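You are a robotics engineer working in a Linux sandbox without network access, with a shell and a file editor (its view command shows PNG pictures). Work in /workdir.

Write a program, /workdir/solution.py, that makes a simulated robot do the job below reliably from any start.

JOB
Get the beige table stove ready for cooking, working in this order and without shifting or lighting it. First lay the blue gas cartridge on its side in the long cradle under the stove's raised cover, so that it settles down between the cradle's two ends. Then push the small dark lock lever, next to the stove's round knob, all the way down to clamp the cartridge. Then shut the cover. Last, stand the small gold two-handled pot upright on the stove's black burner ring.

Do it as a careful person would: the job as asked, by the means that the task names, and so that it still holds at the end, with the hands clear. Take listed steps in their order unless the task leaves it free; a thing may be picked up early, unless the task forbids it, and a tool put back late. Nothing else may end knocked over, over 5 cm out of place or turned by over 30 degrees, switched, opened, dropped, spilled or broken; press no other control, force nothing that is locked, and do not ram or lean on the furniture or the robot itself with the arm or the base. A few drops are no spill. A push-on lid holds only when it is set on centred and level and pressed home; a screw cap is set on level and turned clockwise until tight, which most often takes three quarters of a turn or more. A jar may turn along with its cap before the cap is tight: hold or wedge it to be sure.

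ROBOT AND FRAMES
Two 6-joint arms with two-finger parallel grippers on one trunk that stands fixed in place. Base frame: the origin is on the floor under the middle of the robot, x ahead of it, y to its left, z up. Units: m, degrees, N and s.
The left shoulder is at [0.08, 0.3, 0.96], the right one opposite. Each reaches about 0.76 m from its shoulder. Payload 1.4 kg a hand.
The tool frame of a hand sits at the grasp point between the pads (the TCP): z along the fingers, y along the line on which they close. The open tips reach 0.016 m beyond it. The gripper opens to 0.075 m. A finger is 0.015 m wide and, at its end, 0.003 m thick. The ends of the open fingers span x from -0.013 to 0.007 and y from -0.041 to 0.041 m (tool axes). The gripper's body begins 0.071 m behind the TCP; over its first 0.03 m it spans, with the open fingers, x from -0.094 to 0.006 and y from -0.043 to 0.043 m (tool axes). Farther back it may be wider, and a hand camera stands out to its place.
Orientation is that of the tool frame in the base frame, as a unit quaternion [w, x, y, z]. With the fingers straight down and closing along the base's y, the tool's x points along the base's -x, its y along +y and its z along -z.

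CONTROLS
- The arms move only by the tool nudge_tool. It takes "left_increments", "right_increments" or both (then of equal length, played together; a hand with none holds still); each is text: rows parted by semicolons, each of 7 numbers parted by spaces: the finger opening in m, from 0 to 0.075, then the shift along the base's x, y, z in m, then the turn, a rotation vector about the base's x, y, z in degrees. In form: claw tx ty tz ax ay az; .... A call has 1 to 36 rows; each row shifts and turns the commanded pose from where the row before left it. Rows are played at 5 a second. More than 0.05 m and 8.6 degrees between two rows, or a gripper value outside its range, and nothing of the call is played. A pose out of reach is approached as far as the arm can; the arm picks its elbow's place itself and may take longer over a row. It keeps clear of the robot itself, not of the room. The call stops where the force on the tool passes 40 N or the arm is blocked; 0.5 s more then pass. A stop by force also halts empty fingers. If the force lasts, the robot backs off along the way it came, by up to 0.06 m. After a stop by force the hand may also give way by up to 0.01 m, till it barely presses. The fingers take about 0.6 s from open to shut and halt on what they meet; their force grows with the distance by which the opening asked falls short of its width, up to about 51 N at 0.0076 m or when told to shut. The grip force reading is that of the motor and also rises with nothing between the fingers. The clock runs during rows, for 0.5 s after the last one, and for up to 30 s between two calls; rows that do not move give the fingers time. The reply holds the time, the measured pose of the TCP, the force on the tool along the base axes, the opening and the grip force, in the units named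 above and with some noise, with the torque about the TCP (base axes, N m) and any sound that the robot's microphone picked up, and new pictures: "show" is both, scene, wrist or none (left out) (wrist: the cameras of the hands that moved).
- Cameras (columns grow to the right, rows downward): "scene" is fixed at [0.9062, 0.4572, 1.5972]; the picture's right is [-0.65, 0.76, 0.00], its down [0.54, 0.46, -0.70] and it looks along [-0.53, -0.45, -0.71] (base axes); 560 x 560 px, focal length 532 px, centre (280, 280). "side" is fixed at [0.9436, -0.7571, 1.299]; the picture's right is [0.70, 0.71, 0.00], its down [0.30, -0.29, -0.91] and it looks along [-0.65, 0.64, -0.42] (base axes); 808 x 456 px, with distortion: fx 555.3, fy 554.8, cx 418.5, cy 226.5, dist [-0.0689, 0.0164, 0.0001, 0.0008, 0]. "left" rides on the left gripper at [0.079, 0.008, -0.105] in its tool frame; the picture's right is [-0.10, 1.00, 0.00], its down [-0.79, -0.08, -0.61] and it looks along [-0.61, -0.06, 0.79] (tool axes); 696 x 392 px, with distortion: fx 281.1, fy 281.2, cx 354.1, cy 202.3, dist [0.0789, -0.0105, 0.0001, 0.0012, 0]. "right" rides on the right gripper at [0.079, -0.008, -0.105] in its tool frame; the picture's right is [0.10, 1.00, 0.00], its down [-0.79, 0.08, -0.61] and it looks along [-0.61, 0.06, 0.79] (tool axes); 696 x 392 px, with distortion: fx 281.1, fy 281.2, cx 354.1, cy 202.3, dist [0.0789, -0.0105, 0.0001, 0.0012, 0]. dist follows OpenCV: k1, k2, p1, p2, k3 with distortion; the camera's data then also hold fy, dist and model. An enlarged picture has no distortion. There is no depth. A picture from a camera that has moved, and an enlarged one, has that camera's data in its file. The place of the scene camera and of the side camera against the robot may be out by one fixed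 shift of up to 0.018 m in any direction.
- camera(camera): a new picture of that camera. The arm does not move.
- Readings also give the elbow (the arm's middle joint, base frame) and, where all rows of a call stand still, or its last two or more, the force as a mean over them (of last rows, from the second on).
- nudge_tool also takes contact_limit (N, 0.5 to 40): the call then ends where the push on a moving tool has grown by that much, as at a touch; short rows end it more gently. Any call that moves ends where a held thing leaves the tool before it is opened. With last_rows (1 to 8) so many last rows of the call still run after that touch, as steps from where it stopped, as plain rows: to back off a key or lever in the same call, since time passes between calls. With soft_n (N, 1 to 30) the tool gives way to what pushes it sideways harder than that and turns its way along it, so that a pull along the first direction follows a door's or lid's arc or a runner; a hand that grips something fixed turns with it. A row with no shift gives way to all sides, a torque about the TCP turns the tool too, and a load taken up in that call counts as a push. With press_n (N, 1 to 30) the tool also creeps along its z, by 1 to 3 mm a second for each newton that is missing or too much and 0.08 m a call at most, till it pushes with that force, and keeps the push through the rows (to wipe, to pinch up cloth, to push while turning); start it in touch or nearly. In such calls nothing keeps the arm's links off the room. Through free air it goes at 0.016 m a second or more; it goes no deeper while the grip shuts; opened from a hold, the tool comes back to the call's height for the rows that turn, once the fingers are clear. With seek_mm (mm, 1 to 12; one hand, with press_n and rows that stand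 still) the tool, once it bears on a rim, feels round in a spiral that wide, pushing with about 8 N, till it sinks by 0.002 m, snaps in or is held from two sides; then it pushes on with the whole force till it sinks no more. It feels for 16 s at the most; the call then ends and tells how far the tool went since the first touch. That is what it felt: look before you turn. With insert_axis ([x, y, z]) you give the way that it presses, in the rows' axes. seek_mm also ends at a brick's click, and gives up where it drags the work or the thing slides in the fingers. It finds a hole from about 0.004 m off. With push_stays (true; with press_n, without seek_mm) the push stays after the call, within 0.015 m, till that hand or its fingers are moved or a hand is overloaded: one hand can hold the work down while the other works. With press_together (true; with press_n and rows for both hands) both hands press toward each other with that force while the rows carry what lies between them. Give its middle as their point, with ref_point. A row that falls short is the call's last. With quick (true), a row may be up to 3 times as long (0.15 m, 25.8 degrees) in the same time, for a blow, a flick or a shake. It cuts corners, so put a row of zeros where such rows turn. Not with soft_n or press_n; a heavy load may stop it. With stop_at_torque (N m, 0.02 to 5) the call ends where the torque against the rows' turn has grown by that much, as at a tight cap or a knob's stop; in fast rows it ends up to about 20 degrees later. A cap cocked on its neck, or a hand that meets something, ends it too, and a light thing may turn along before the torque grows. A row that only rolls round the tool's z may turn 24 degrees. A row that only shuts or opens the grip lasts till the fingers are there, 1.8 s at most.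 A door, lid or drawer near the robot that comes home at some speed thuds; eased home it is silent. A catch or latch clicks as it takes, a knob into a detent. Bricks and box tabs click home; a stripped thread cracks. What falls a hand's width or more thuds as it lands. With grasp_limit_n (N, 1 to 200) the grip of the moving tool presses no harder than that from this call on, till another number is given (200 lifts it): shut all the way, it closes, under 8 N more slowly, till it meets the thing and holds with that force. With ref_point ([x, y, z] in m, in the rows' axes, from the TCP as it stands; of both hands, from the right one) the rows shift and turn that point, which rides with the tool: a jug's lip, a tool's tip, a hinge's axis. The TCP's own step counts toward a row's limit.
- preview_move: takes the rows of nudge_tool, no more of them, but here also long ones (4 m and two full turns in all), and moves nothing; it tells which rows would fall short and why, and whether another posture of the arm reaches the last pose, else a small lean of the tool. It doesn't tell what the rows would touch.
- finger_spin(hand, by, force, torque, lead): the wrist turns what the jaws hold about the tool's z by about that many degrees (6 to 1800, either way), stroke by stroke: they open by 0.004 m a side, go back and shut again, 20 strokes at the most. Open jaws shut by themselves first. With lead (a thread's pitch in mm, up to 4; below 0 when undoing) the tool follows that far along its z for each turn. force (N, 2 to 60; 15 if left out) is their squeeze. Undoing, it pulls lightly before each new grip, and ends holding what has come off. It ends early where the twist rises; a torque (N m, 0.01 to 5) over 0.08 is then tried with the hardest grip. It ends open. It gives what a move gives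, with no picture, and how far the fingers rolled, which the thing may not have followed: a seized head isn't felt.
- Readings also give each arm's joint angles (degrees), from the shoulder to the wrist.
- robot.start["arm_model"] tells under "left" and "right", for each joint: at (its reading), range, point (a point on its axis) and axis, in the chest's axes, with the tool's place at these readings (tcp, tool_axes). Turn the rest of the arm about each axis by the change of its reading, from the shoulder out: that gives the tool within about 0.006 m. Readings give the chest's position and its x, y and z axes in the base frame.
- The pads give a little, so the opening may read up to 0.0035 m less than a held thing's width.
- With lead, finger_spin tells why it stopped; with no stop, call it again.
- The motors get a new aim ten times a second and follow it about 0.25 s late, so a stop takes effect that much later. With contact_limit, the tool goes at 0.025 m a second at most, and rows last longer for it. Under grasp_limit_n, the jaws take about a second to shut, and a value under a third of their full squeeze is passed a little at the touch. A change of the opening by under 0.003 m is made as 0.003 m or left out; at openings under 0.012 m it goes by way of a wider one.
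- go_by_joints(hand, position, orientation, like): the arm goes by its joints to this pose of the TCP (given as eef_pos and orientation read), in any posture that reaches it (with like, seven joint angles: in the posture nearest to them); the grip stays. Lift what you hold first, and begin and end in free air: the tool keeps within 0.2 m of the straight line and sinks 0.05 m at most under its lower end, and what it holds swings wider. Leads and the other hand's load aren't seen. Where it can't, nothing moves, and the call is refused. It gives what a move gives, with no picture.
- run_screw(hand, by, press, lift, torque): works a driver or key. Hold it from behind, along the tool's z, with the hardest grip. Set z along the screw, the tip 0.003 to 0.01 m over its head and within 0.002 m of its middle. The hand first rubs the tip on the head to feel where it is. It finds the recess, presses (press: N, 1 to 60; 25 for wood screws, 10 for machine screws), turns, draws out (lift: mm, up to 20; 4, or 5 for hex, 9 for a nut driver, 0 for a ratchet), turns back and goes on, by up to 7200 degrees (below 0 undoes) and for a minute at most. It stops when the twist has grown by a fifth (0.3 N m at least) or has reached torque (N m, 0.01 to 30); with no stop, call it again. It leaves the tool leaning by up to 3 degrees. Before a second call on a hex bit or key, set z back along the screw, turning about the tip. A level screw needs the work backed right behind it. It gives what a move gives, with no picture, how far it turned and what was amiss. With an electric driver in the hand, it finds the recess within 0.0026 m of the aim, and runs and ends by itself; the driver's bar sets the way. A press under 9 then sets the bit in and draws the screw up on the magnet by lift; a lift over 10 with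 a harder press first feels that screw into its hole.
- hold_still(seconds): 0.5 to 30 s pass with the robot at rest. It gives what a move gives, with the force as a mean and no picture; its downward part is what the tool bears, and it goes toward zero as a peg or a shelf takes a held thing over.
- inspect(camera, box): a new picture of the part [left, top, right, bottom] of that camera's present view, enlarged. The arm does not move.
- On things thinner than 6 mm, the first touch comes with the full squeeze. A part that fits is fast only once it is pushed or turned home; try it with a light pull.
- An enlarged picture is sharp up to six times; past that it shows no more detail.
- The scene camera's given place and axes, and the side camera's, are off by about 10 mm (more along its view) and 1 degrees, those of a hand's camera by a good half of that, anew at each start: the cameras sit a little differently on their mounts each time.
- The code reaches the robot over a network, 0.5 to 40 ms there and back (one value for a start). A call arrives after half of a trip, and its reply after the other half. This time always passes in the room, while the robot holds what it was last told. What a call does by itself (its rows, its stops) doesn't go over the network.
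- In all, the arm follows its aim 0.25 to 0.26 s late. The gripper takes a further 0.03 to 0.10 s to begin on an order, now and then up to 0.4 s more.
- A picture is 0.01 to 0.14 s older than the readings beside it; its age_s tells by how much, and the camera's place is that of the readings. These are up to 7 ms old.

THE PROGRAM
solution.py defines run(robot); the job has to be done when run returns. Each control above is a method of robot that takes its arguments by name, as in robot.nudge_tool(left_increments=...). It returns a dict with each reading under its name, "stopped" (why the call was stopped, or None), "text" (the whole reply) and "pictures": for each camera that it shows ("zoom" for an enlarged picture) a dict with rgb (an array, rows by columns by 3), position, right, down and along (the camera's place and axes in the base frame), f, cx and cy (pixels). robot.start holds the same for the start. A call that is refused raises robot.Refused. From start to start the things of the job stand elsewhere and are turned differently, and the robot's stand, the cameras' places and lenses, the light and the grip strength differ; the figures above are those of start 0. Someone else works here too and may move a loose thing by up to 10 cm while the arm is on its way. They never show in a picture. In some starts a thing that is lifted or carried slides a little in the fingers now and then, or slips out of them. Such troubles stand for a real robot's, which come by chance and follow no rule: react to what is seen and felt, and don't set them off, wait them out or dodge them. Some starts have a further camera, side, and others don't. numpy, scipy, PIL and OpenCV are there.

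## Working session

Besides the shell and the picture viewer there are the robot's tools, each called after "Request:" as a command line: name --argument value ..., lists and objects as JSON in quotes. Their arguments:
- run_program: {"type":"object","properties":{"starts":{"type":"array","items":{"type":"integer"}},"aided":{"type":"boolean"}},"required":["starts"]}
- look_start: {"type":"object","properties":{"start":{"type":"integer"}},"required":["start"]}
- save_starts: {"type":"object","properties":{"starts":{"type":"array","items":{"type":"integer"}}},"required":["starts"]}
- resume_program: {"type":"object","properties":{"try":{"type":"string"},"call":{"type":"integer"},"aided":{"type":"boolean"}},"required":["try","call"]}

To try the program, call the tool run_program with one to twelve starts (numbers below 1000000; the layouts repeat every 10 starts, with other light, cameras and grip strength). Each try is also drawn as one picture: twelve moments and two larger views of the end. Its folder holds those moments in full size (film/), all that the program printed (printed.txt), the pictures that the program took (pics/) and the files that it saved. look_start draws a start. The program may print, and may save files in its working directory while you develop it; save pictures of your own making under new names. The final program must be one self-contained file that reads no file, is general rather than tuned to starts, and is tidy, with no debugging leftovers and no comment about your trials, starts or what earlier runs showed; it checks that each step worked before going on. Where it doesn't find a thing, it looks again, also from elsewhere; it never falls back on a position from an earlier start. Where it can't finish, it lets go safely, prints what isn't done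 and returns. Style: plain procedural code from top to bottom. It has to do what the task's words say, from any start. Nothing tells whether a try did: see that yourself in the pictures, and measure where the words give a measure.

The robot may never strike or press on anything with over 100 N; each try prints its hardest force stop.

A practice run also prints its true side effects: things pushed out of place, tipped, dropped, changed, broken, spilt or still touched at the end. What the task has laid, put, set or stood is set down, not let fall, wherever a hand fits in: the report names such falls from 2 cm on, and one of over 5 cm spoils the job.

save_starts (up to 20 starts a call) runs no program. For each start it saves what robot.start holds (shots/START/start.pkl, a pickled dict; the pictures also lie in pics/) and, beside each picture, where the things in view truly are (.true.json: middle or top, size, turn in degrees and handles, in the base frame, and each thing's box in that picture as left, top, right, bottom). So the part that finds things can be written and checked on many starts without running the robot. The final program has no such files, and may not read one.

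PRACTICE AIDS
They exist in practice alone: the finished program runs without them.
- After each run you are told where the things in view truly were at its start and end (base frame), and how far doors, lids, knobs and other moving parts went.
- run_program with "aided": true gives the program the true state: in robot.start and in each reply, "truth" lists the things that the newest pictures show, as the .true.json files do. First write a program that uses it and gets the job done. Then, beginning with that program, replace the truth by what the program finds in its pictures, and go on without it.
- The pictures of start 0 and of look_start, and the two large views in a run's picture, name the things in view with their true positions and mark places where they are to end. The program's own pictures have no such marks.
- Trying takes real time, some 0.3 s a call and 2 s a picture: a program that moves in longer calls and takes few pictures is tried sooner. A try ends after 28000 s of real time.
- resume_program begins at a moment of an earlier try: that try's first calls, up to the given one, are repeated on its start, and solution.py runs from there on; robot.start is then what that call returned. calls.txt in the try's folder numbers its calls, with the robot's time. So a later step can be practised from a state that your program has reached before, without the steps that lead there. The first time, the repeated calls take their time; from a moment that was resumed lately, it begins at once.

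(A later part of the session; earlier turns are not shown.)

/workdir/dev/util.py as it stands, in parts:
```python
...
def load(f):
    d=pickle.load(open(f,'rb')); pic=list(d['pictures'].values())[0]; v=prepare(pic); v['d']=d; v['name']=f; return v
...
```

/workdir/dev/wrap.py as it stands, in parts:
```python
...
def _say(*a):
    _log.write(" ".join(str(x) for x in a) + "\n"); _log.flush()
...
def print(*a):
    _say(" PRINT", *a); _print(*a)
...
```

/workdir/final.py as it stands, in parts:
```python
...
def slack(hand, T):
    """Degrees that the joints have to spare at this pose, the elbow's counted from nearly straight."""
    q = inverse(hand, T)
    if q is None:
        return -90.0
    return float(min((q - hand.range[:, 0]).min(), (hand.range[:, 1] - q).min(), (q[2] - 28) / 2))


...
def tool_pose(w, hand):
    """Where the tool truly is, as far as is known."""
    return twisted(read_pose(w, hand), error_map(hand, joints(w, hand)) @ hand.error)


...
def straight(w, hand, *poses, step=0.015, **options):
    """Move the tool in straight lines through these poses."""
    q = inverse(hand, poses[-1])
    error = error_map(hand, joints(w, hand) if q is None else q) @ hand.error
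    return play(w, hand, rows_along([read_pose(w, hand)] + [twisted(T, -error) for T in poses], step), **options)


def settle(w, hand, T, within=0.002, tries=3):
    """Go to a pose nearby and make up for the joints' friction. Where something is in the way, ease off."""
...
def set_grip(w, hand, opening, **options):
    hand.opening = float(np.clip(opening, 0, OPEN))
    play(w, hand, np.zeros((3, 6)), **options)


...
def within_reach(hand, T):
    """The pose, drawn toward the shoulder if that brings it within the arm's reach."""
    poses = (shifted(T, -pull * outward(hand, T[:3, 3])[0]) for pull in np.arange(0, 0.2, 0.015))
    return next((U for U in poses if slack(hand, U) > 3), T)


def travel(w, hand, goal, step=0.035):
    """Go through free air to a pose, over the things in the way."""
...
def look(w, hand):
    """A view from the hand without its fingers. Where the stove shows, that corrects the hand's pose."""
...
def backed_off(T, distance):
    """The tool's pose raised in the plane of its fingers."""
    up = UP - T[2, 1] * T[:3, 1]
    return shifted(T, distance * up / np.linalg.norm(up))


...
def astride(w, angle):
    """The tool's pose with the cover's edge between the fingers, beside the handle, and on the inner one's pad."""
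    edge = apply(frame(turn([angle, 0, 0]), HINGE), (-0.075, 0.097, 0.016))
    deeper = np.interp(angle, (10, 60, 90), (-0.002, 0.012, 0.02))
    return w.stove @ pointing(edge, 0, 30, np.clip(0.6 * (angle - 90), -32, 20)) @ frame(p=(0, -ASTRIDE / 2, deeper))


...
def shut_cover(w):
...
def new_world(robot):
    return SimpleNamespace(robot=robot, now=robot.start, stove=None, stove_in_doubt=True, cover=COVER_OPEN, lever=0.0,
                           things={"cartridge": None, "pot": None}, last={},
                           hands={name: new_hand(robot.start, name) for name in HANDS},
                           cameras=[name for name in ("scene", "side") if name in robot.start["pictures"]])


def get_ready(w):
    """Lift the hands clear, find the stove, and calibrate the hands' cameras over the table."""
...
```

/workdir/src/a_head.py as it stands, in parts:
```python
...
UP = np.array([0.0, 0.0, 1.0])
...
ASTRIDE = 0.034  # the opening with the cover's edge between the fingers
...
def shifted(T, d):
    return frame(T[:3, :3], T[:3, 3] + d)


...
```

```bash
cd /workdir && cat src/f_hold.py src/g_can.py
```

```text
# ---------------------------------------------------------------- taking and setting down

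def backed_off(T, distance):
    """The tool's pose raised in the plane of its fingers."""
    up = UP - T[2, 1] * T[:3, 1]
    return shifted(T, distance * up / np.linalg.norm(up))


def back_off(w, hand):
    """Draw the hand up from what lies between and under its fingers, slowly at first."""
    T = tool_pose(w, hand)
    straight(w, hand, backed_off(T, 0.04), step=0.008)
    straight(w, hand, within_reach(hand, backed_off(T, 0.075)))


def room_to_take(w, hand, name, pose, grasp):
    """How far the open hand stays from all else when it comes down on a thing at this pose; -1 if it can't."""
    T, points = pose @ grasp, skin(hand_shape(OPENING[name]))
    poses = [backed_off(T, z) for z in (0, 0.035, 0.07)]
    if (apply(T, points)[:, 2].min() < w.stove[2, 3] + 0.003 or min(slack(hand, U) for U in poses[::2]) < 4
            or gap(SHAPES[name], apply(grasp, skin(wrist_shape()))) < 0.008):
        return -1.0
    things = placed(stove_shape(w), w.stove) + loose_things(w, name)
    return min(gap(things, apply(U, points)) for U in poses)


def touching(p, yaw, tilt, roll):
    """The pose in which the lowest part of the shut fingers is at p."""
    T = pointing((0, 0, 0), yaw, tilt, roll)
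    tips = apply(T, skin(finger_shape(0.0), 0.003))
    return shifted(T, p - tips[tips[:, 2] < tips[:, 2].min() + 0.002].mean(0))


def take(w, hand, name, grasp, opening):
    """Come down on a thing, watching it, and grip it."""
    hand.opening, trouble = opening, "has moved"
    travel(w, hand, backed_off(w.things[name] @ grasp, 0.07))
    for heights in ((0.065, 0.04), (0.02, 0.0), (0.0,)):
        if not follow(w, hand, name):
            break
        for z in heights:
            settle(w, hand, backed_off(w.things[name] @ grasp, z))
    else:
        set_grip(w, hand, 0.0)
        if GRIPPED[name][0] < width(w, hand) < GRIPPED[name][1]:
            hand.held, hand.grip = name, relative(tool_pose(w, hand), w.things[name])
            hand.grip[1, 3] = np.linalg.inv(grasp)[1, 3]
            return
        set_grip(w, hand, opening)
        trouble = "wasn't gripped"
    lose(w, name, w.things[name])
    raise Failed("the %s %s" % (name, trouble))


def held_pose(w, hand):
    return tool_pose(w, hand) @ hand.grip


def holding_at(hand, T):
    """The tool's pose that brings the held thing to T."""
    return T @ np.linalg.inv(hand.grip)


def feel_grip(w, hand):
    """Fail if the held thing has left the fingers; its place then counts as unknown."""
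    name = hand.held
    if w.now[hand.name + "_finger_force"] < 15:
        set_grip(w, hand, 0.0)
    if not GRIPPED[name][0] < width(w, hand) < GRIPPED[name][1]:
        lose(w, name, held_pose(w, hand))
        hand.held = None
        raise Failed("the %s slipped out of the fingers" % name)


def check_grip(w, hand):
    """Feel and look how the held thing sits in the fingers."""
    feel_grip(w, hand)
    view = look(w, hand)
    feel_grip(w, hand)
    T, pose, model = tool_pose(w, hand), held_pose(w, hand), wire(SHAPES[hand.held], 0.003)
    for scale in (1, 3):
        cov = spread(scale * np.array([0.004, 0.001, 0.004]), (2, 4 * scale, 1.5), T[:3, :3])
        fit = align(view, model, pose, cov, T[:3, 3])
        if fit.score > 0.42 and fit.seen > 20:
            hand.grip = relative(T, fit.pose)
            return


def let_go(w, hand, opening):
    """Open the fingers and draw them up off the thing."""
    feel_grip(w, hand)
    w.things[hand.held], hand.held = level(held_pose(w, hand)), None
    set_grip(w, hand, opening)
    back_off(w, hand)


def set_down(w, hand, rest):
    """Carry the held thing to just above a place, lower it on to it, and let go."""
    travel(w, hand, holding_at(hand, shifted(rest, 0.035 * UP)), 0.03)
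    for z, within in ((0.012, 0.003), (-0.001, 0.0025)):
        check_grip(w, hand)
        settle(w, hand, holding_at(hand, shifted(rest, z * UP)), within)
    let_go(w, hand, OPENING[hand.held])


def plan_rest(w, hand, name, grasps):
    """A pose for a thing on the table beside the stove, near where it is, that suits all of these grasps."""
    middle = (-0.025, side_of(hand) * 0.38, CAN_RADIUS if name == "cartridge" else 0)
    spots = [np.add(middle, (x, y, 0)) for x, y in product((-0.015, 0.015), (-0.025, 0.025))]
    options = []
    for spot, yaw in product(spots, range(0, 360, 10)):
        rest = w.stove @ yawed(yaw, spot)
        spare = min(slack(hand, rest @ grasp) for grasp in grasps)
        swing = sum(np.linalg.norm(turn_between(w.stove @ pointing(spot, 0), rest @ grasp)) for grasp in grasps)
        options.append((min(spare, 22) - swing / 15 - 50 * np.linalg.norm(rest[:3, 3] - w.things[name][:3, 3]), rest))
    for _, rest in sorted(options, key=lambda option: -option[0]):
        if all(room_to_take(w, hand, name, rest, grasp) > 0.019 for grasp in grasps):
            return rest
    raise Failed("there is no place to put the %s" % name)


# ---------------------------------------------------------------- the cartridge

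def can_grasp(side, along, tilt, roll=0.0):
    """The tool's pose in the cartridge's frame; side is 1 with the camera toward the nozzle, -1 the other way."""
    return frame(turn([roll, 0, 0])) @ pointing((along, 0, 0.002), 90 + 90 * side, tilt)


def seat_pose(w, above=0.0):
    return w.stove @ yawed(180, SEAT + above * UP)


def between_walls(w, can):
    """Whether a cartridge at this pose lies along the cradle with some of it below the cradle's walls."""
    T = relative(w.stove, can)
    return abs(T[0, 3]) < 0.12 and abs(T[1, 3] - SEAT[1]) < 0.016 and abs(T[1, 0]) < 0.15 and T[2, 3] < 0.1


def plan_can_grasp(w, hand, can, for_cradle):
    """The plainest way with room enough to take a cartridge that lies at this pose, or None."""
    if for_cradle:
        ways = [way for way in product((1,), (0, 0.012, 0.024, -0.012), (20, 24, 15))
                if all(slack(hand, seat_pose(w, z) @ can_grasp(*way)) > 4 for z in (0, 0.08))]
    else:
        ways = product((1, -1), (0, 0.02, -0.02, 0.04, -0.04, -0.055), (10, 0, 24, 38))
    ways = sorted((way + (roll,) for way in ways for roll in (0, 10, -10, 20, -20, 27, -27)),
                  key=lambda way: abs(way[1]) / 0.012 + abs(way[3]) / 8)
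    best, most = None, 0.012 if for_cradle else 0.005
    for way in ways:
        room = room_to_take(w, hand, "cartridge", can, can_grasp(*way))
        if room > most:
            best, most = way, room
        if room > 0.015:
            break
    return best


def take_from_cradle(w, hand):
    """Lift a cartridge that has fallen into the cradle straight out of it; True if it points the right way."""
    can = w.things["cartridge"]
    side = 1 if can[:3, 0] @ w.stove[:3, 0] < 0 else -1
    higher = max(0.0, w.stove[2, 3] + LOWEST_IN_CRADLE - can[2, 3])
    take(w, hand, "cartridge", shifted(can_grasp(side, 0, 20), higher * UP), NARROW + 0.002)
    back_off(w, hand)
    check_grip(w, hand)
    return side == 1


def take_can(w, hand, way):
    """Grip the cartridge, lift it a little, and draw it out from under the raised cover."""
    take(w, hand, "cartridge", can_grasp(*way), OPEN)
    T = backed_off(tool_pose(w, hand), 0.02)
    near = apply(relative(w.stove, T @ hand.grip), skin(CAN, 0.03))
    near = near[(np.abs(near[:, 0]) < 0.16) & (near[:, 1] < HINGE[1]) & (near[:, 2] < 0.1)]
    out = shifted(T, -max(near[:, 1].max(initial=-1) + 0.27, 0) * w.stove[:3, 1])
    straight(w, hand, T, out, shifted(out, 0.025 * UP))
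    hand.grip = hand.grip @ frame(turn([way[3], 0, 0]))
    check_grip(w, hand)


def lower_can(w, hand, *heights):
    """Bring the held cartridge to these heights over its seat in turn; True if it follows, level."""
    for above in heights:
        T = holding_at(hand, seat_pose(w, above))
        T[2, 3] = max(T[2, 3], w.stove[2, 3] + LOWEST_IN_CRADLE)
        settle(w, hand, T, 0.0015)
    wanted = T @ hand.grip
    check_grip(w, hand)
    miss = relative(wanted, held_pose(w, hand))
    return np.linalg.norm(miss[:3, 3]) < 0.008 and miss[0, 0] > np.cos(np.radians(4))


def lay_in_cradle(w, hand):
    """Line the held cartridge up with the cradle low over the table, carry it over the cover and lay it in."""
    if not over_stove(w, held_pose(w, hand)[:3, 3]):
        travel(w, hand, holding_at(hand, shifted(seat_pose(w, 0.025), w.stove[:3, :3] @ [-0.02, -0.215, 0])), 0.03)
        feel_grip(w, hand)
    travel(w, hand, holding_at(hand, seat_pose(w, 0.08)), 0.03)
    check_grip(w, hand)
    for _ in range(3):
        if lower_can(w, hand, 0.07) and lower_can(w, hand, 0.055, 0.03) and lower_can(w, hand, 0.002):
            let_go(w, hand, NARROW)
            return
    raise Failed("the cartridge doesn't go down into the cradle")


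def lies_in_cradle(w, view):
    """Whether the view fits a cartridge down in its seat better than one that is reversed or rides on an end."""
    seat, screens = seat_pose(w), placed(stove_shape(w), w.stove)
    guesses = [seat, seat @ yawed(180, (0, 0, 0))]
    guesses += [seat @ frame(turn([0, pitch, 0]), (-0.001 * pitch, 0, 0.0016 * abs(pitch))) for pitch in (-14, 9, 16)]
    fits = [fit_can(view, T, spread((0.008, 0.005, 0.004), (0.1, 3, 2), T[:3, :3]), screens) for T in guesses]
    fit = max(fits, key=lambda fit: fit.score + 0.2 * fit.band)
    ends = apply(relative(seat, fit.pose), [(0.09, 0, 0), (-0.09, 0, 0)])
    return fit.score > 0.5 and ends[0, 0] > ends[1, 0] and ends[:, 2].max() < 0.012


def check_cradle(w, hand):
    hand.opening = OPEN
    for place, yaw in OVER_CRADLE:
        travel(w, hand, w.stove @ pointing(SEAT + place, yaw, 20))
        if lies_in_cradle(w, look(w, hand)):
            w.things["cartridge"] = seat_pose(w)
            return
    lose(w, "cartridge", seat_pose(w))
    raise Failed("the cartridge doesn't lie down in the cradle")


def roll_out(w, hand):
    """Roll a cartridge that lies too far under the cover away from the stove, with the fingertips on top of it."""
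    can, points, solids = w.things["cartridge"], skin(hand_shape(0.0)), placed(stove_shape(w), w.stove)
    away = can[:3, 1] * np.sign(can[:3, 1] @ -w.stove[:3, 1])
    for inset, along, (yaw, tilt) in product((0.014, 0.005, -0.004), (-0.01, 0.02, -0.04, 0.05, -0.07),
                                             ((90, 10), (120, 30))):
        top = apply(can, (along, 0, np.sqrt(CAN_RADIUS ** 2 - inset ** 2) - 0.004)) - inset * away
        T = touching(top, heading(away) + yaw, tilt, 50)
        path = [shifted(T, out * away + up * UP) for out, up in ((0.06, 0.06), (0.015, 0.016), (0, 0), (0.075, 0))]
        if all(slack(hand, U) > 4 and gap(solids, apply(U, points)) > 0.006 for U in path):
            break
    else:
        lose(w, "cartridge", can)
        raise Failed("the cartridge lies where it can't be taken")
    travel(w, hand, path[0])
    if follow(w, hand, "cartridge"):
        moved = w.things["cartridge"][:3, 3] - can[:3, 3]
        set_grip(w, hand, 0.0)
        for T in path[1:3]:
            settle(w, hand, shifted(T, moved), 0.003, 2)
        straight(w, hand, shifted(path[3], moved), shifted(path[3], 0.04 * UP), step=0.008)
    lose(w, "cartridge", can)


def load_cartridge(w):
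    """Take the cartridge and lay it in. If it can't be taken in a way that suits the cradle, move it first."""
    hand = w.hands["right"]
    for _ in range(5):
        if w.things["cartridge"] is None:
            locate(w, hand, "cartridge")
        can = w.things["cartridge"]
        if between_walls(w, can):
            suits = take_from_cradle(w, hand)
        else:
            way = plan_can_grasp(w, hand, can, True)
            suits = way is not None
            way = way or plan_can_grasp(w, hand, can, False)
            if way is None:
                roll_out(w, hand)
                continue
            take_can(w, hand, way)
        if suits:
            lay_in_cradle(w, hand)
            check_cradle(w, hand)
            return
        set_down(w, hand, plan_rest(w, hand, "cartridge", (np.linalg.inv(hand.grip), can_grasp(1, 0, 20))))
    raise Failed("the cartridge can't be taken in a way that suits the cradle")
```

```bash
cd /workdir && cat src/h_stove.py src/i_pot.py src/z_run.py; cat dev/wrap.py dev/truth.py; cat build.sh
```

```text
# ---------------------------------------------------------------- the lever and the cover

def press_down(w, hand, bottom, force):
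    """Press straight down till the tool stands still against that force, or has passed the bottom; then ease off."""
    start, lead = tool_pose(w, hand)[2, 3], 0.0
    while True:
        before = tool_pose(w, hand)[2, 3]
        step = max(0.006, 0.7 * (before - bottom))
        ran = play(w, hand, rows_along([np.eye(4), frame(p=-step * UP)], 0.004))
        now = tool_pose(w, hand)[2, 3]
        lead += step - (before - now)
        stands = before - now < 0.0012 and w.now[hand.name + "_wrist_force"][2] > force
        if not ran or stands or now < bottom - 0.008 or lead > 0.012 + 0.002 * force:
            break
    play(w, hand, rows_along([np.eye(4), frame(p=(start - now + max(lead, 0) * ran) * UP)], 0.01))


def lever_depth(w, view):
    """How far down the lever shows in a view, or None."""
    depths = np.arange(-0.004, LEVER_TRAVEL + 0.007, 0.001)
    screens = placed(BODY + cover_shape(w.cover), w.stove)
    fits = [refine(view, wire(lever_shape(depth), 0.002), w.stove, spread((0.001, 0.001, 0.0005), 0.05),
                   screens=screens, reaches=(3, 3)) for depth in depths]
    best = int(np.argmax([fit.score for fit in fits]))
    return float(depths[best]) if view["anchored"] and fits[best].score > 0.4 else None


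def lock_lever(w):
    hand = w.hands["right"]
    T = w.stove @ touching(LEVER, 90, 0, -22)
    for force in (7, 14, 22):
        travel(w, hand, shifted(T, 0.06 * UP))
        set_grip(w, hand, 0.0)
        for z in (0.035, 0.012):
            look(w, hand)
            settle(w, hand, shifted(T, z * UP))
        press_down(w, hand, T[2, 3] - LEVER_TRAVEL, force)
        hand.opening = OPEN
        travel(w, hand, w.stove @ pointing(LEVER + (-0.06, -0.01, 0.07), 60, 15, -15))
        depth = lever_depth(w, look(w, hand))
        if depth is not None:
            w.lever = depth
            if depth > LEVER_TRAVEL - 0.003:
                w.lever = LEVER_TRAVEL
                return
    raise Failed("the lever didn't go down")


def cover_angle(w, view):
    """The angle at which the cover shows in a view, or None. It can't be where the cartridge's label shows."""
    label = apply(w.stove, grid(SEAT + (0.01, 0, CAN_RADIUS - 0.003), (0.05, 0.012), 0.006))
    blue, (row, col) = blueness(view), nearest(view, project(view, label))
    top = mean_over(view, blue, apply(w.stove, grid(RING * [1, 1, 0] + STOVE_TOP * UP, 0.11, 0.01)))[0]
    shows = (blue[row, col] > top + 0.25) & (view["valid"][row, col] > 0)
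    angles, screens = np.arange(-3, COVER_OPEN + 6, 1.5), placed(BODY, w.stove)
    scores = [match(view, outline(view, wire(cover), w.stove, screens))
              - (shows & hidden(placed(cover, w.stove), label, view["pose"][:3, 3])).mean()
              for cover in map(cover_shape, angles)]
    best = int(np.argmax(scores))
    return float(angles[best]) if view["anchored"] and scores[best] > 0.42 else None


def astride(w, angle):
    """The tool's pose with the cover's edge between the fingers, beside the handle, and on the inner one's pad."""
    edge = apply(frame(turn([angle, 0, 0]), HINGE), (-0.075, 0.097, 0.016))
    deeper = np.interp(angle, (10, 60, 90), (-0.002, 0.012, 0.02))
    return w.stove @ pointing(edge, 0, 30, np.clip(0.6 * (angle - 90), -32, 20)) @ frame(p=(0, -ASTRIDE / 2, deeper))


def lead_cover(w, hand):
    """Lead the cover along its arc between the fingers: the outer one pushes it over, the inner one eases it home."""
    start = max(w.cover - 12, 12)
    T = astride(w, start)
    travel(w, hand, within_reach(hand, backed_off(T, 0.055)))
    set_grip(w, hand, ASTRIDE)
    for z in (0.04, 0.0):
        look(w, hand)
        settle(w, hand, backed_off(T, z))
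    for begin, end, step in ((start, 65, 0.008), (65, 35, 0.008), (35, 12, 0.005), (12, 0, 0.0015)):
        angles = np.linspace(min(begin, start), min(end, start), 6)[1:]
        if not straight(w, hand, *[astride(w, angle) for angle in angles], step=step):
            raise Failed("the cover is held up")
    straight(w, hand, shifted(astride(w, 0), 0.025 * w.stove[:3, 1] + 0.006 * UP), step=0.002)
    straight(w, hand, shifted(tool_pose(w, hand), 0.05 * UP))
    w.cover = 0.0


def find_cover(w, hand):
    """Look at what angle the cover stands, and note it."""
    hand.opening = OPEN
    for guess, (place, yaw) in product((w.cover, COVER_OPEN), OVER_CRADLE):
        w.cover = guess
        travel(w, hand, w.stove @ pointing(SEAT + place, yaw, 20))
        angle = cover_angle(w, look(w, hand))
        if angle is not None:
            w.cover = angle if angle > 4 else 0.0
            return
    raise Failed("the cover can't be made out")


def shut_cover(w):
    hand = w.hands["right"]
    find_cover(w, hand)
    if w.cover > 0:
        lead_cover(w, hand)
        find_cover(w, hand)
    if w.cover > 0:
        raise Failed("the cover didn't shut")
    park(w, hand)


# ---------------------------------------------------------------- the pot

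def pot_grasp(angle, side, tilt):
    """The tool's pose in the pot's frame, pinching the rim at that angle from a handle."""
    return yawed(angle, (0, 0, 0)) @ pointing((POT_RADIUS, 0, POT_HEIGHT - 0.012), 90 * side, tilt)


def ring_pose(w, hand, grasp, pot):
    """The pot's pose on the ring that suits this grasp best, and how well."""
    options = []
    for swing in range(-90, 91, 15):
        T = yawed(heading(pot[:3, 0]) + swing, apply(w.stove, RING))
        spare = min(slack(hand, shifted(T, z * UP) @ grasp) for z in (0, 0.05))
        options.append((min(spare, 18) - abs(swing) / 30 if spare > 4 else -np.inf, T))
    return max(options, key=lambda option: option[0])


def plan_pot(w, hand):
    """The best grasp on the pot's rim between its handles, and the pose on the ring that goes with it."""
    pot, options = w.things["pot"], []
    for angle, side, tilt in product((90, 70, 110, 270, 250, 290), (1, -1), (20, 10, 28)):
        grasp = pot_grasp(angle, side, tilt)
        if room_to_take(w, hand, "pot", pot, grasp) > 0.012:
            merit, ring = ring_pose(w, hand, grasp, pot)
            merit += min(slack(hand, pot @ grasp), 25) / 3 - abs(angle % 180 - 90) / 20 - abs(tilt - 20) / 10
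            options.append((merit, grasp, ring))
    merit, grasp, ring = max(options, key=lambda option: option[0], default=(-np.inf, None, None))
    if merit == -np.inf:
        lose(w, "pot", pot)
        raise Failed("the pot stands where it can't be taken")
    return grasp, ring


def check_ring(w, hand):
    """Look whether the pot stands level on the middle of the ring."""
    ring, bowl = apply(w.stove, RING), wire(pot_shape(handles=False), 0.003)
    for swing in (0, 25):
        travel(w, hand, viewpoint(w, hand, ring, swing))
        view = look(w, hand)
        fit = align(view, bowl, frame(p=ring), spread((0.008, 0.008, 0.004), (3, 3, 0.1)))
        if (fit.score > 0.4 and golden(view, fit.pose) and np.linalg.norm(fit.pose[:3, 3] - ring) < 0.015
                and fit.pose[2, 2] > np.cos(np.radians(6))):
            return
    lose(w, "pot", frame(p=ring))
    raise Failed("the pot doesn't stand on the ring")


def place_pot(w):
    hand = w.hands["left"]
    if w.things["pot"] is None:
        locate(w, hand, "pot")
    grasp, ring = plan_pot(w, hand)
    take(w, hand, "pot", grasp, OPENING["pot"])
    straight(w, hand, shifted(tool_pose(w, hand), 0.035 * UP))
    check_grip(w, hand)
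    set_down(w, hand, ring)
    check_ring(w, hand)


# ---------------------------------------------------------------- the job

def new_world(robot):
    return SimpleNamespace(robot=robot, now=robot.start, stove=None, stove_in_doubt=True, cover=COVER_OPEN, lever=0.0,
                           things={"cartridge": None, "pot": None}, last={},
                           hands={name: new_hand(robot.start, name) for name in HANDS},
                           cameras=[name for name in ("scene", "side") if name in robot.start["pictures"]])


def get_ready(w):
    """Lift the hands clear, find the stove, and calibrate the hands' cameras over the table."""
    if w.stove_in_doubt:
        for hand in w.hands.values():
            back_off(w, hand)
        find_stove(w)
    for hand in w.hands.values():
        for swing in (15, 30, 0):
            park(w, hand, swing, 0.24, 0.2, 0)
            if calibrate(w, hand):
                break
        park(w, hand)


def lower_and_open(w, hand):
    """Lower the held thing straight down till it bears on something, and let go."""
    lowest = apply(held_pose(w, hand), skin(SHAPES[hand.held]))[:, 2].min()
    down = frame(p=(w.stove[2, 3] - 0.005 - lowest) * UP)
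    play(w, hand, rows_along([np.eye(4), down], 0.005), contact_limit=12)
    lose(w, hand.held, held_pose(w, hand))
    name, hand.held = hand.held, None
    set_grip(w, hand, OPENING[name])


def withdraw(w, hand):
    """Put what the hand holds back on the table, and take the hand away."""
    try:
        if hand.held:
            feel_grip(w, hand)
            back_off(w, hand)
            set_down(w, hand, plan_rest(w, hand, hand.held, [np.linalg.inv(hand.grip)]))
    except Failed as trouble:
        print("Also, %s." % trouble)
        if hand.held:
            lower_and_open(w, hand)
    if tool_pose(w, hand)[2, 3] < w.stove[2, 3] + 0.23:
        back_off(w, hand)
    park(w, hand)


def recover(w):
    """Get back to a state from which a step can begin: the stove's place known, both hands empty and clear."""
    if w.stove_in_doubt:
        find_stove(w)
    for hand in w.hands.values():
        withdraw(w, hand)


def succeeds(w, step):
    """Try a step till it works, or has gone wrong in the same way four times."""
    troubles = []
    while len(troubles) < 12 and max(map(troubles.count, troubles), default=0) < 4:
        try:
            if troubles:
                recover(w)
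            step(w)
            return True
        except (Failed, w.robot.Refused) as trouble:
            print("Trouble: %s." % trouble)
            troubles.append(str(trouble))
    return False


def run(robot):
    w = new_world(robot)
    steps = [(load_cartridge, "lay the cartridge in the cradle"), (lock_lever, "push the lock lever down"),
             (shut_cover, "shut the cover"), (place_pot, "stand the pot on the burner ring")]
    if succeeds(w, get_ready):
        while steps and succeeds(w, steps[0][0]):
            steps.pop(0)
    for hand in w.hands.values() if w.stove is not None else ():
        try:
            withdraw(w, hand)
        except (Failed, robot.Refused) as trouble:
            print("Trouble: %s." % trouble)
    print("Not done: %s." % "; ".join(words for _, words in steps) if steps else "The stove is ready for cooking.")

# ---- development wrapper (not part of the final program)
import pickle as _pk, time as _tm, traceback as _tb, sys as _sys
_log = open("log.txt", "w")
_n = [0]
_W = [None]
def _say(*a):
    _log.write(" ".join(str(x) for x in a) + "\n"); _log.flush()
def _mm(v): return np.round(np.asarray(v) * 1000, 1).tolist()
def _ps(T):
    w = _W[0]
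    if T is None: return "None"
    U = relative(w.stove, T) if w is not None and w.stove is not None else T
    return "%s h%.1f p%.1f" % (_mm(U[:3, 3]), heading(U[:3, 0]), np.degrees(np.arcsin(U[2, 0])))
def _wrap(name, after):
    f = globals()[name]
    def g(*a, **k):
        r = f(*a, **k); after(r, *a, **k); return r
    globals()[name] = g
def _after_world(r, *a): _W[0] = r
_wrap("new_world", _after_world)
def _after_play(r, w, hand, rows, **o):
    if np.abs(rows).max() == 0 and o.get("show"): return
    n = w.now
    _say("  t%.1f %s %s(%s) n%d d%s -> %s F%s w%.4f g%.0f%s%s" % (n["time"], hand.name[0], _sys._getframe(3).f_code.co_name, _sys._getframe(2).f_code.co_name, len(rows), _mm(np.sum(rows, 0)[:3]), _ps(tool_pose(w, hand)), n[hand.name + "_wrist_force"], width(w, hand), n[hand.name + "_finger_force"],
        " STOP " + str(n["stopped"]) if n["stopped"] else "", "".join(" | " + l for l in n["text"].split("\n") if "reach" in l or "sound" in l or "hear" in l)))
_wrap("play", _after_play)
def _after_align(r, view, model, T, cov, pivot=None, screens=(), tries=4):
    who = _sys._getframe(2).f_code.co_name
    if who == "fit_can": who = _sys._getframe(4).f_code.co_name
    if who == "<genexpr>": who = "check_cradle"
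    if who.startswith("search"): return
    _note(who, view, [(model, r.pose, screens)])
    _say("    #%d %s score %.2f seen %.0f odd %.1f twist %s %s -> %s" % (_n[0], who, r.score, r.seen, r.odd, _mm(r.twist[:3]), np.round(r.twist[3:], 1).tolist(), _ps(r.pose) if who not in ("look", "room_view", "calibrate") else ""))
_wrap("align", _after_align)
def _after_fit_can(r, *a, **k):
    if not _sys._getframe(2).f_code.co_name.startswith("search"): _say("      band", r.band)
_wrap("fit_can", _after_fit_can)
def _note(who, view, items):
    _n[0] += 1
    im = np.clip(np.exp(view["log"]) - 25, 0, 255).astype(np.uint8)[..., ::-1].copy()
    im[view["valid"] == 0] //= 2
    for model, T, screens in items:
        for u in outline(view, model, T, screens)["uv"]:
            cv2.circle(im, tuple(np.rint(u * 8).astype(int).tolist()), 6, (0, 255, 0), -1, cv2.LINE_AA, 3)
    cv2.imwrite("d%03d_%s.jpg" % (_n[0], who), im)
def _after_search(shape):
    def after(r, view, middle, reach, screens, on_table):
        _note("search", view, [(wire(shape), r.pose, screens)] if r else [])
        _pk.dump(({k: (v.astype(np.float16) if k == "log" else v) for k, v in view.items() if k != "kept"}, middle, reach, _W[0].stove), open("s%03d.pkl" % _n[0], "wb"))
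        _say("    #%d search" % _n[0], r and "score %.2f merit %.2f sure %d seen %.0f %s" % (r.score, r.merit, r.sure, r.seen, _ps(r.pose)))
    return after
_wrap("search_can", _after_search(CAN)); _wrap("search_pot", _after_search(POT))
for _name in ("plan_can_grasp", "plan_pot", "calibrate", "follow", "lever_depth", "cover_angle", "between_walls"):
    if _name in globals():
        _wrap(_name, lambda r, *a, _name=_name, **k: _say(" =", _name, np.round(r, 3) if isinstance(r, (tuple, float)) and np.ndim(r[0] if isinstance(r, tuple) else r) == 0 else (r if isinstance(r, (bool, np.bool_)) or r is None else "")))
_wrap("find_stove", lambda r, w: _say(" = stove", np.round(w.stove[:3, 3], 4), round(heading(w.stove[:3, 0]), 1)))
_wrap("lever_depth", lambda r, w, view: _note("lever", view, [(wire(lever_shape(r or 0), 0.002), w.stove, placed(BODY, w.stove))]))
_wrap("cover_angle", lambda r, w, view: _note("cover", view, [(wire(cover_shape(r or 0)), w.stove, placed(BODY, w.stove))]))
_run = run
def run(robot):
    t = _tm.process_time()
    try:
        _run(robot)
    except Exception:
        _say(_tb.format_exc()); print(_tb.format_exc()[-600:])
    _say("cpu %.0f" % (_tm.process_time() - t))
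_print = print
def print(*a):
    _say(" PRINT", *a); _print(*a)
_wrap("take", lambda r, *a, **k: _say(" = take True"))
def _truth(w, name):
    t = w.now.get("truth") or []
    return [x for x in t if x["name"] == name]
_cg = check_grip
def check_grip(w, hand):
    _cg(w, hand)
    a, s = _truth(w, {"cartridge": "gas cartridge", "pot": "small pot"}[hand.held]), _truth(w, "table stove")
    if a and s:
        d = np.array(a[0]["centre"]) - [*s[0]["centre"][:2], 0.78 + (0.0375 if hand.held == "pot" else 0)]
        _say("      TRUE", _mm(d), "err", _mm(relative(w.stove, held_pose(w, hand))[:3, 3] - d))
#!/bin/bash
cd /workdir; cat src/[a-z]_*.py > final.py
if [ "$1" = final ]; then cp final.py solution.py; else cat final.py $@ dev/wrap.py > solution.py; fi
python3 -m pyflakes final.py 2>/dev/null; python3 -c "import solution" && rm -f log.txt
```

```bash
cd /workdir && grep -h TRUE runs/013_*/log.txt | head -50; for r in 013_start21 013_start28 013_start34; do echo == $r; grep -E "lead_cover" runs/$r/log.txt | cut -c1-200; done; cat runs/013_start21/printed.txt; tail -3 runs/013_start21/calls.txt
```

```text
      TRUE [14.0, -313.0, 56.0] err [-0.2, -0.8, 1.1]
      TRUE [13.0, -118.0, 124.0] err [-2.2, -1.4, 1.7]
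      TRUE [15.0, -117.0, 117.0] err [-2.6, 0.0, 1.3]
      TRUE [16.0, -118.0, 77.0] err [-1.9, -0.2, 2.5]
      TRUE [15.0, -117.0, 57.0] err [-0.8, -0.4, 1.7]
      TRUE [-15.0, 334.0, 28.5] err [0.5, -3.8, -1.5]
      TRUE [3.0, 57.0, 149.5] err [4.3, -2.6, -1.5]
      TRUE [-4.0, 51.0, 130.5] err [2.9, -4.0, -1.2]
      TRUE [3.0, -358.0, 54.0] err [-1.5, -3.8, 0.9]
      TRUE [-4.0, -401.0, 71.0] err [-1.1, -4.0, 0.6]
      TRUE [-10.0, -400.0, 46.0] err [-1.0, -5.3, 0.7]
      TRUE [17.0, -115.0, 118.0] err [-2.0, -0.8, 1.2]
      TRUE [13.0, -115.0, 118.0] err [-1.1, -0.6, 1.2]
      TRUE [15.0, -118.0, 78.0] err [-1.7, -0.5, 1.9]
      TRUE [15.0, -118.0, 55.0] err [-1.0, -0.6, 1.1]
      TRUE [2.0, 63.0, 152.5] err [-0.2, -2.4, 3.1]
      TRUE [1.0, 53.0, 125.5] err [0.1, -3.1, 4.2]
      TRUE [-3.0, -353.0, 50.0] err [-2.4, -0.5, -2.7]
      TRUE [-19.0, -353.0, 63.0] err [-0.7, 1.0, -3.8]
      TRUE [-9.0, -353.0, 48.0] err [-1.7, 0.2, -5.0]
      TRUE [-25.0, -348.0, 50.0] err [1.9, 0.5, 0.8]
      TRUE [19.0, -120.0, 140.0] err [-1.5, -1.2, 1.5]
      TRUE [15.0, -117.0, 115.0] err [-0.9, -0.3, 0.6]
      TRUE [15.0, -115.0, 85.0] err [-0.4, -0.9, 0.6]
      TRUE [13.0, -116.0, 60.0] err [0.8, -0.8, 1.4]
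      TRUE [-6.0, 60.0, 145.5] err [0.5, 0.9, 6.3]
      TRUE [-2.0, 48.0, 123.5] err [2.9, -1.8, 6.1]
      TRUE [15.0, -116.0, 136.0] err [-1.0, -0.8, 0.9]
      TRUE [15.0, -116.0, 118.0] err [-0.9, -0.6, 1.6]
      TRUE [14.0, -118.0, 79.0] err [-0.4, -0.1, 1.1]
      TRUE [14.0, -118.0, 60.0] err [-0.5, -0.5, 2.1]
      TRUE [-13.0, 363.0, 12.5] err [3.5, 0.6, 3.7]
      TRUE [0.0, 50.0, 148.5] err [3.5, -1.3, -1.1]
      TRUE [-5.0, 51.0, 128.5] err [3.5, -2.2, -0.7]
== 013_start21
  t127.0 r lead_cover(travel) n4 d[36.9, -114.7, -7.4] -> [-63.1, -230.5, 199.7] h175.0 p-29.1 F[3.9, 2.3, 3.8] w0.0749 g0
  t128.3 r lead_cover(set_grip) n3 d[0.0, 0.0, 0.0] -> [-63.8, -230.5, 199.8] h175.0 p-29.1 F[2.9, 1.1, 1.3] w0.0343 g0
  t138.0 r lead_cover(straight) n10 d[-3.4, 60.9, 20.0] -> [-68.6, -166.8, 163.7] h-172.0 p-28.8 F[-3.4, -3.2, -1.1] w0.0343 g0
  t140.6 r lead_cover(straight) n10 d[-4.1, 50.5, -14.0] -> [-73.8, -116.7, 148.4] h-163.1 p-24.7 F[-2.6, -6.4, -1.1] w0.0343 g0
  t143.1 r lead_cover(straight) n10 d[-2.0, 23.6, -27.6] -> [-74.8, -93.0, 122.0] h-163.0 p-24.9 F[-1.2, -4.6, 0.0] w0.0343 g1
  t146.8 r lead_cover(straight) n16 d[-1.2, 5.5, -20.5] -> [-74.4, -85.3, 105.4] h-163.3 p-25.5 F[0.8, 0.4, 1.6] w0.0343 g0 | heard: thud
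  t149.8 r lead_cover(straight) n12 d[-1.7, 23.0, 2.1] -> [-77.2, -72.2, 107.1] h-162.1 p-23.6 F[-3.1, -9.1, 0.2] w0.0343 g0
  t151.1 r lead_cover(straight) n4 d[0.0, 0.0, 50.0] -> [-76.3, -66.0, 147.3] h-162.1 p-24.3 F[-0.1, -1.2, -2.8] w0.0343 g0
== 013_start28
  t168.8 r lead_cover(travel) n4 d[36.4, -109.9, -4.7] -> [-64.0, -229.6, 197.7] h174.8 p-28.8 F[4.2, 0.9, 1.8] w0.0750 g0
  t170.1 r lead_cover(set_grip) n3 d[0.0, 0.0, 0.0] -> [-64.2, -230.4, 197.0] h175.0 p-28.7 F[3.1, 0.1, 1.1] w0.0338 g0
  t178.9 r lead_cover(straight) n10 d[-2.5, 56.5, 17.6] -> [-69.7, -167.2, 160.3] h-171.7 p-28.8 F[-5.1, -4.6, -1.1] w0.0338 g0
  t181.4 r lead_cover(straight) n10 d[-1.5, 48.3, -9.8] -> [-73.5, -115.9, 148.5] h-163.4 p-24.8 F[-3.2, -5.7, -0.8] w0.0338 g0
  t184.0 r lead_cover(straight) n10 d[-2.0, 22.4, -27.3] -> [-77.1, -94.5, 120.1] h-163.0 p-24.5 F[-3.6, -4.8, -0.4] w0.0338 g0
  t187.5 r lead_cover(straight) n15 d[1.1, 6.9, -18.7] -> [-72.2, -84.9, 106.2] h-163.4 p-25.9 F[1.0, 0.2, 2.1] w0.0338 g0
  t190.4 r lead_cover(straight) n12 d[-3.6, 22.2, 1.7] -> [-78.7, -72.0, 106.2] h-162.1 p-23.5 F[-2.6, -5.8, 0.3] w0.0335 g0
  t191.9 r lead_cover(straight) n4 d[0.1, 0.1, 50.0] -> [-77.2, -63.9, 145.3] h-162.0 p-24.0 F[3.1, 2.5, -1.7] w0.0338 g0
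== 013_start34
  t184.4 r lead_cover(travel) n4 d[36.0, -115.1, -9.4] -> [-63.2, -231.6, 196.5] h174.6 p-28.9 F[4.5, 2.1, 2.6] w0.0747 g0
  t185.7 r lead_cover(set_grip) n3 d[0.0, 0.0, 0.0] -> [-63.2, -232.1, 196.6] h174.6 p-28.7 F[3.2, 1.6, 0.5] w0.0346 g0
  t195.3 r lead_cover(straight) n10 d[-3.4, 59.8, 19.0] -> [-69.0, -168.4, 161.4] h-171.8 p-28.7 F[-3.0, -4.6, 0.1] w0.0346 g0
  t197.9 r lead_cover(straight) n10 d[-2.9, 52.2, -11.2] -> [-73.2, -115.7, 148.6] h-163.0 p-24.5 F[-4.5, -6.8, -1.6] w0.0346 g0
  t200.4 r lead_cover(straight) n10 d[-2.3, 22.7, -27.7] -> [-76.4, -92.6, 120.0] h-163.4 p-25.0 F[-4.3, -7.3, -0.2] w0.0346 g0
  t203.7 r lead_cover(straight) n14 d[0.4, 5.2, -18.5] -> [-74.7, -85.9, 104.3] h-163.1 p-25.6 F[-6.7, -8.5, -0.6] w0.0346 g0 | heard: thud
  t206.6 r lead_cover(straight) n12 d[-1.2, 23.4, 3.2] -> [-76.2, -72.6, 109.5] h-162.4 p-24.0 F[0.8, -1.7, 1.7] w0.0344 g0
  t207.4 r lead_cover(straight) n4 d[0.0, 0.0, 50.0] -> [-76.2, -72.5, 109.6] h-162.4 p-24.0 F[-2.1, -4.5, 0.4] w0.0346 g0 | right hand out of reach, approached as far as the arm can: row 1 (row 1: jo
The stove is ready for cooking.
123 213.1 s nudge_tool
124 217.5 s nudge_tool
125 218.4 s nudge_tool
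```

```bash
cd /workdir && grep -A12 "t206.6" runs/013_start34/log.txt | cut -c1-520; ls runs/013_start34 runs/013_start34/film | head -80
```

```text
  t206.6 r lead_cover(straight) n12 d[-1.2, 23.4, 3.2] -> [-76.2, -72.6, 109.5] h-162.4 p-24.0 F[0.8, -1.7, 1.7] w0.0344 g0
  t207.4 r lead_cover(straight) n4 d[0.0, 0.0, 50.0] -> [-76.2, -72.5, 109.6] h-162.4 p-24.0 F[-2.1, -4.5, 0.4] w0.0346 g0 | right hand out of reach, approached as far as the arm can: row 1 (row 1: joint 4 at its end (1 is at the shoulder); short by 0.011 m and 0.0 degrees)
  t209.6 r find_cover(travel) n6 d[-20.8, -46.7, 91.8] -> [-97.9, -107.8, 196.0] h179.3 p-20.6 F[7.6, 6.6, 3.6] w0.0745 g0
    #51 look score 0.63 seen 585 odd 1.8 twist [-1.7, -4.6, 5.0] [0.1, 0.1, -0.4] -> 
 = cover_angle 0.0
  t214.8 r park(travel) n11 d[-151.3, -271.9, 69.2] -> [-240.3, -375.8, 264.9] h169.7 p-21.0 F[1.9, 1.1, 3.0] w0.0745 g0
  t215.7 l park(travel) n1 d[1.3, -2.0, -0.4] -> [-246.3, 298.6, 260.4] h-170.1 p-20.0 F[-2.4, 2.4, -2.4] w0.0750 g0
    #53 room_view score 0.62 seen 1281 odd 1.0 twist [-2.1, 9.2, 5.2] [-0.7, -0.1, -0.0] -> 
    #54 search score 0.61 merit 0.72 sure 1 seen 542 [-10.4, 370.6, -6.1] h176.3 p-0.9
  t221.6 l inspect_table(travel) n3 d[72.1, 27.2, 9.6] -> [-177.2, 323.0, 267.8] h-167.6 p-21.5 F[-3.9, -1.7, -4.4] w0.0750 g0
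    #55 look score 0.58 seen 629 odd 2.8 twist [12.6, 7.7, 4.4] [-2.7, 3.5, 2.2] -> 
    #56 search score 0.64 merit 0.84 sure 1 seen 520 [3.3, 368.2, -7.2] h177.0 p0.6
 = plan_pot 
runs/013_start34:
calls.txt
d001_calibrate.jpg
d002_calibrate.jpg
d003_calibrate.jpg
d004_calibrate.jpg
d005_room_view.jpg
d006_search.jpg
d007_look.jpg
d008_search.jpg
d009_look.jpg
d010_follow.jpg
d011_look.jpg
d012_follow.jpg
d013_look.jpg
d014_follow.jpg
d015_look.jpg
d016_check_grip.jpg
d017_look.jpg
d018_check_grip.jpg
d019_look.jpg
d020_check_grip.jpg
d021_look.jpg
d022_follow.jpg
d023_look.jpg
d024_follow.jpg
d025_look.jpg
d026_follow.jpg
d027_look.jpg
d028_check_grip.jpg
d029_look.jpg
d030_check_grip.jpg
d031_look.jpg
d032_check_grip.jpg
d033_look.jpg
d034_check_grip.jpg
d035_look.jpg
d036_check_grip.jpg
d037_look.jpg
d038_lies_in_cradle.jpg
d039_lies_in_cradle.jpg
d040_lies_in_cradle.jpg
d041_lies_in_cradle.jpg
d042_lies_in_cradle.jpg
d043_look.jpg
d044_look.jpg
d045_look.jpg
d046_lever.jpg
d047_look.jpg
d048_cover.jpg
d049_look.jpg
d050_look.jpg
d051_look.jpg
d052_cover.jpg
d053_room_view.jpg
d054_search.jpg
d055_look.jpg
d056_search.jpg
d057_look.jpg
d058_follow.jpg
d059_look.jpg
d060_follow.jpg
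d061_look.jpg
d062_follow.jpg
d063_look.jpg
d064_check_grip.jpg
d065_look.jpg
d066_check_grip.jpg
d067_look.jpg
d068_check_grip.jpg
d069_look.jpg
d070_check_ring.jpg
film
film.png
log.txt
pics
printed.txt
s006.pkl
s008.pkl
s054.pkl
```

```bash
cd /workdir && cat dev/t8.py | head -40; cat dev/lib.py | head -60; cat dev/lg.sh; cat dev/mt.py; cat dev/sub.py
```

```text
exec(open('/workdir/dev/lib.py').read())
for s in range(10):
    st=pickle.load(open('shots/%d/start.pkl'%s,'rb'))
    w=new_world(SimpleNamespace(start=st)); w.stove,can,pot=true_poses(s); h=w.hands['right']; w.things={'cartridge':can,'pot':pot}
    t=time.time(); way=plan_can_grasp(w,h,can,True); txt=''
    if way is None:
        way=plan_can_grasp(w,h,can,False); rest=plan_rest(w,h,'cartridge',(can_grasp(*way[:3]),can_grasp(1,0,20))); txt='rest %s %d -> %s'%(np.round(relative(w.stove,rest)[:2,3]*1000),heading(rest[:3,0]),plan_can_grasp(w,h,rest,True))
    rm=room_to_take(w,h,'cartridge',can,can_grasp(*way))
    t1=time.time(); w.cover=0; g,r=plan_pot(w,w.hands['left']); G=pot@g; Rr=r@g
    print(s,way,'room %d'%(rm*1000),txt,'%.1fs'%(t1-t),'| pot',np.round((G[:3,3]-pot[:3,3])*1000),'yaw %d tilt %d'%(heading(-G[:3,0]),-np.degrees(np.arcsin(G[2,0]))),'-> yaw %d'%heading(-Rr[:3,0]),'slack %d %d'%(slack(w.hands['left'],G),slack(w.hands['left'],shifted(Rr,.04*UP))),'%.1fs'%(time.time()-t1))
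import glob, pickle, json, sys, os, re, time
for _f in sorted(glob.glob('/workdir/src/[a-z]_*.py')): exec(compile(open(_f).read(),_f,'exec'))
def true_things(s):
    T={}
    for f in glob.glob('/workdir/shots/%d/pics/*.true.json'%(s%10)):
        for t in json.load(open(f))['things']: T[t['name']]=t
    return T
def true_poses(s):
    t=true_things(s); a,b,c=t['table stove'],t['gas cartridge'],t['small pot']
    return yawed(a['yaw']+90,[*a['centre'][:2],.78]),yawed(b['yaw']-90,b['centre']),yawed(c['yaw'],[*c['centre'][:2],.78])
def image(v,sc=1):
    im=np.clip(np.exp(v['log'])-25,0,255).astype(np.uint8)[...,::-1].copy(); im[v['valid']==0]//=2
    return cv2.resize(im,None,fx=sc,fy=sc,interpolation=cv2.INTER_CUBIC)
def draw(v,model,T,im,screens=(),sc=1,col=(0,255,0)):
    for u in outline(v,model,T,screens)['uv']: cv2.circle(im,tuple(np.rint(((u+.5)*sc-.5)*8).astype(int).tolist()),6,col,-1,cv2.LINE_AA,3)
    return im
def tile(ims,cols,out='/workdir/v.png'):
    H=max(i.shape[0] for i in ims);W=max(i.shape[1] for i in ims); rows=(len(ims)+cols-1)//cols
    M=np.zeros((rows*H,cols*W,3),np.uint8)
    for k,i in enumerate(ims): M[k//cols*H:k//cols*H+i.shape[0],k%cols*W:k%cols*W+i.shape[1]]=i
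    cv2.imwrite(out,M)
def err(T,U): return '%s %s'%(np.round((T[:3,3]-U[:3,3])*1000).astype(int),np.round(turn_between(U,T)).astype(int))
def load_pic(f):
    j=json.load(open(f[:-4]+'.json')); j['rgb']=cv2.imread(f)[...,::-1]; return prepare(j)
#!/bin/bash
# lg.sh run [from-pattern] [n] : the log without settle lines
sed -n "/${2:-.}/,\$p" /workdir/runs/$1/log.txt | grep -v "settle(straight).*g[0-9]*$" | sed -e 's/twist //; s/score /s/; s/seen /n/; s/\.0\b//g; s/, /,/g; s/  */ /g' | cut -c1-${4:-150} | head -${3:-60}
import sys,cv2,numpy as np
# usage: mt.py out cols scale files...
out,cols,sc=sys.argv[1],int(sys.argv[2]),float(sys.argv[3])
ims=[cv2.imread(f) for f in sys.argv[4:]]
ims=[cv2.resize(i,None,fx=sc,fy=sc,interpolation=cv2.INTER_AREA if sc<1 else cv2.INTER_CUBIC) for i in ims]
H=max(i.shape[0] for i in ims);W=max(i.shape[1] for i in ims)
rows=(len(ims)+cols-1)//cols
M=np.zeros((rows*H,cols*W,3),np.uint8)
for k,(i,f) in enumerate(zip(ims,sys.argv[4:])):
    y,x=k//cols*H,k%cols*W
    M[y:y+i.shape[0],x:x+i.shape[1]]=i
    cv2.putText(M,'/'.join(f.split('/')[-3:]).replace('pics/','').replace('.png','')[-28:],(x+4,y+14),0,0.45,(0,255,0),1)
cv2.imwrite(out,M)
def sub(f,a,b):
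    f='/workdir/src/'+f; s=open(f).read(); assert s.count(a)==1,(f,a,s.count(a)); open(f,'w').write(s.replace(a,b))
```

```bash
cd /workdir && python3 - <<'E'
import json
d=json.load(open('shots/0/pics/000_scene.true.json')) if False else None
import glob
f=glob.glob('shots/0/**/*scene*.true.json',recursive=True)[0]
d=json.load(open(f))
for x in (d if isinstance(d,list) else d.get('things',d)):
    print(json.dumps(x)[:400])
E
```

```text
{"name": "gas cartridge", "centre": [0.541, -0.336, 0.813], "size": [0.066, 0.186, 0.066], "yaw": 86.0, "tilt": 0, "foot_top_z": [0.78, 0.846], "box": [53, 242, 135, 310]}
{"name": "cartridge bay", "top": [0.533, -0.115, 0.796], "size": [0.084, 0.21], "yaw": -90.0}
{"name": "cartridge lock lever", "centre": [0.375, -0.084, 0.834], "handles": [[0.372, -0.084, 0.834]], "moves": "slides", "axis": [0.0, 0.0, -1.0], "now": 0.0, "shut_open": [0.0, 0.028], "box": [236, 276, 247, 285]}
{"name": "cartridge cover", "centre": [0.522, -0.203, 0.891], "handles": [[0.522, -0.23, 0.924]], "moves": "turns", "axis": [1.0, 0.0, 0.0], "pivot": [0.522, -0.169, 0.855], "now": 115.0, "shut_open": [0.0, 115.0], "box": [64, 218, 204, 339]}
{"name": "small pot", "centre": [0.465, 0.363, 0.818], "size": [0.215, 0.14, 0.075], "yaw": -13.0, "tilt": 0, "foot_top_z": [0.78, 0.855], "handles": [[0.368, 0.386, 0.846], [0.562, 0.34, 0.846]], "box": [354, 396, 471, 502]}
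{"name": "table stove ring", "top": [0.522, 0.05, 0.895], "size": [0.2, 0.2], "yaw": -90.0}
{"name": "floor fan vanes", "centre": [0.112, -0.736, 0.99], "moves": "turns", "axis": [-0.34, -0.94, 0.0], "pivot": [0.103, -0.761, 0.99], "now": 0.0, "shut_open": [0.0, 180.0], "box": [46, 0, 190, 136]}
{"name": "table stove", "centre": [0.522, 0.002, 0.837], "size": [0.335, 0.27, 0.115], "yaw": -90.0, "tilt": 0, "foot_top_z": [0.78, 0.895], "box": [98, 260, 339, 472]}
{"name": "steel rice bowl", "centre": [0.695, 0.435, 0.808], "size": [0.106, 0.101, 0.055], "yaw": -90.0, "tilt": 0, "foot_top_z": [0.78, 0.835]}
{"name": "rice measure", "centre": [0.69, 0.57, 0.815], "size": [0.066, 0.063, 0.07], "yaw": -90.0, "tilt": 0, "foot_top_z": [0.78, 0.85]}
{"name": "table stove gas inlet", "centre": [0.426, -0.115, 0.829], "moves": "slides", "axis": [-1.0, 0.0, 0.0], "now": -0.0, "shut_open": [0.0, 0.009], "box": [205, 284, 219, 297]}
{"name": "table stove knob", "centre": [0.378, -0.13, 0.822], "handles": [[0.372, -0.13, 0.822]], "moves": "turns", "axis": [1.0, 0.0, 0.0], "pivot": [0.387, -0.13, 0.822], "now": 0.0, "shut_open": [0.0, 150.0], "box": [221, 266, 229, 274]}
```

```bash
cd /workdir && cat > dev/cov.py <<'E'

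def _ang(w):
    t = [x for x in (w.now.get("truth") or []) if x["name"] == "cartridge cover"]
    return t[0]["now"] if t else None
def lead_cover(w, hand):
    start = max(w.cover - 12, 12)
    T = astride(w, start)
    travel(w, hand, within_reach(hand, backed_off(T, 0.055)))
    set_grip(w, hand, ASTRIDE)
    for z in (0.04, 0.0):
        look(w, hand)
        settle(w, hand, backed_off(T, z))
    for k, a in enumerate((92, 84, 76, 65, 55, 45, 35, 28, 22, 17, 12, 9, 6, 4, 2, 0)):
        straight(w, hand, astride(w, a), step=0.004 if a > 12 else 0.0015, show="both")
        _say("  ANG want", a, "true", _ang(w), "slack %.0f" % slack(hand, astride(w, a)))
    straight(w, hand, shifted(astride(w, 0), 0.025 * w.stove[:3, 1] + 0.006 * UP), step=0.002)
    straight(w, hand, shifted(tool_pose(w, hand), 0.05 * UP))
    w.cover = 0.0
def run(robot):
    w = new_world(robot)
    get_ready(w)
    shut_cover(w)
E
./build.sh dev/cov.py
```

```text
(no output)
```

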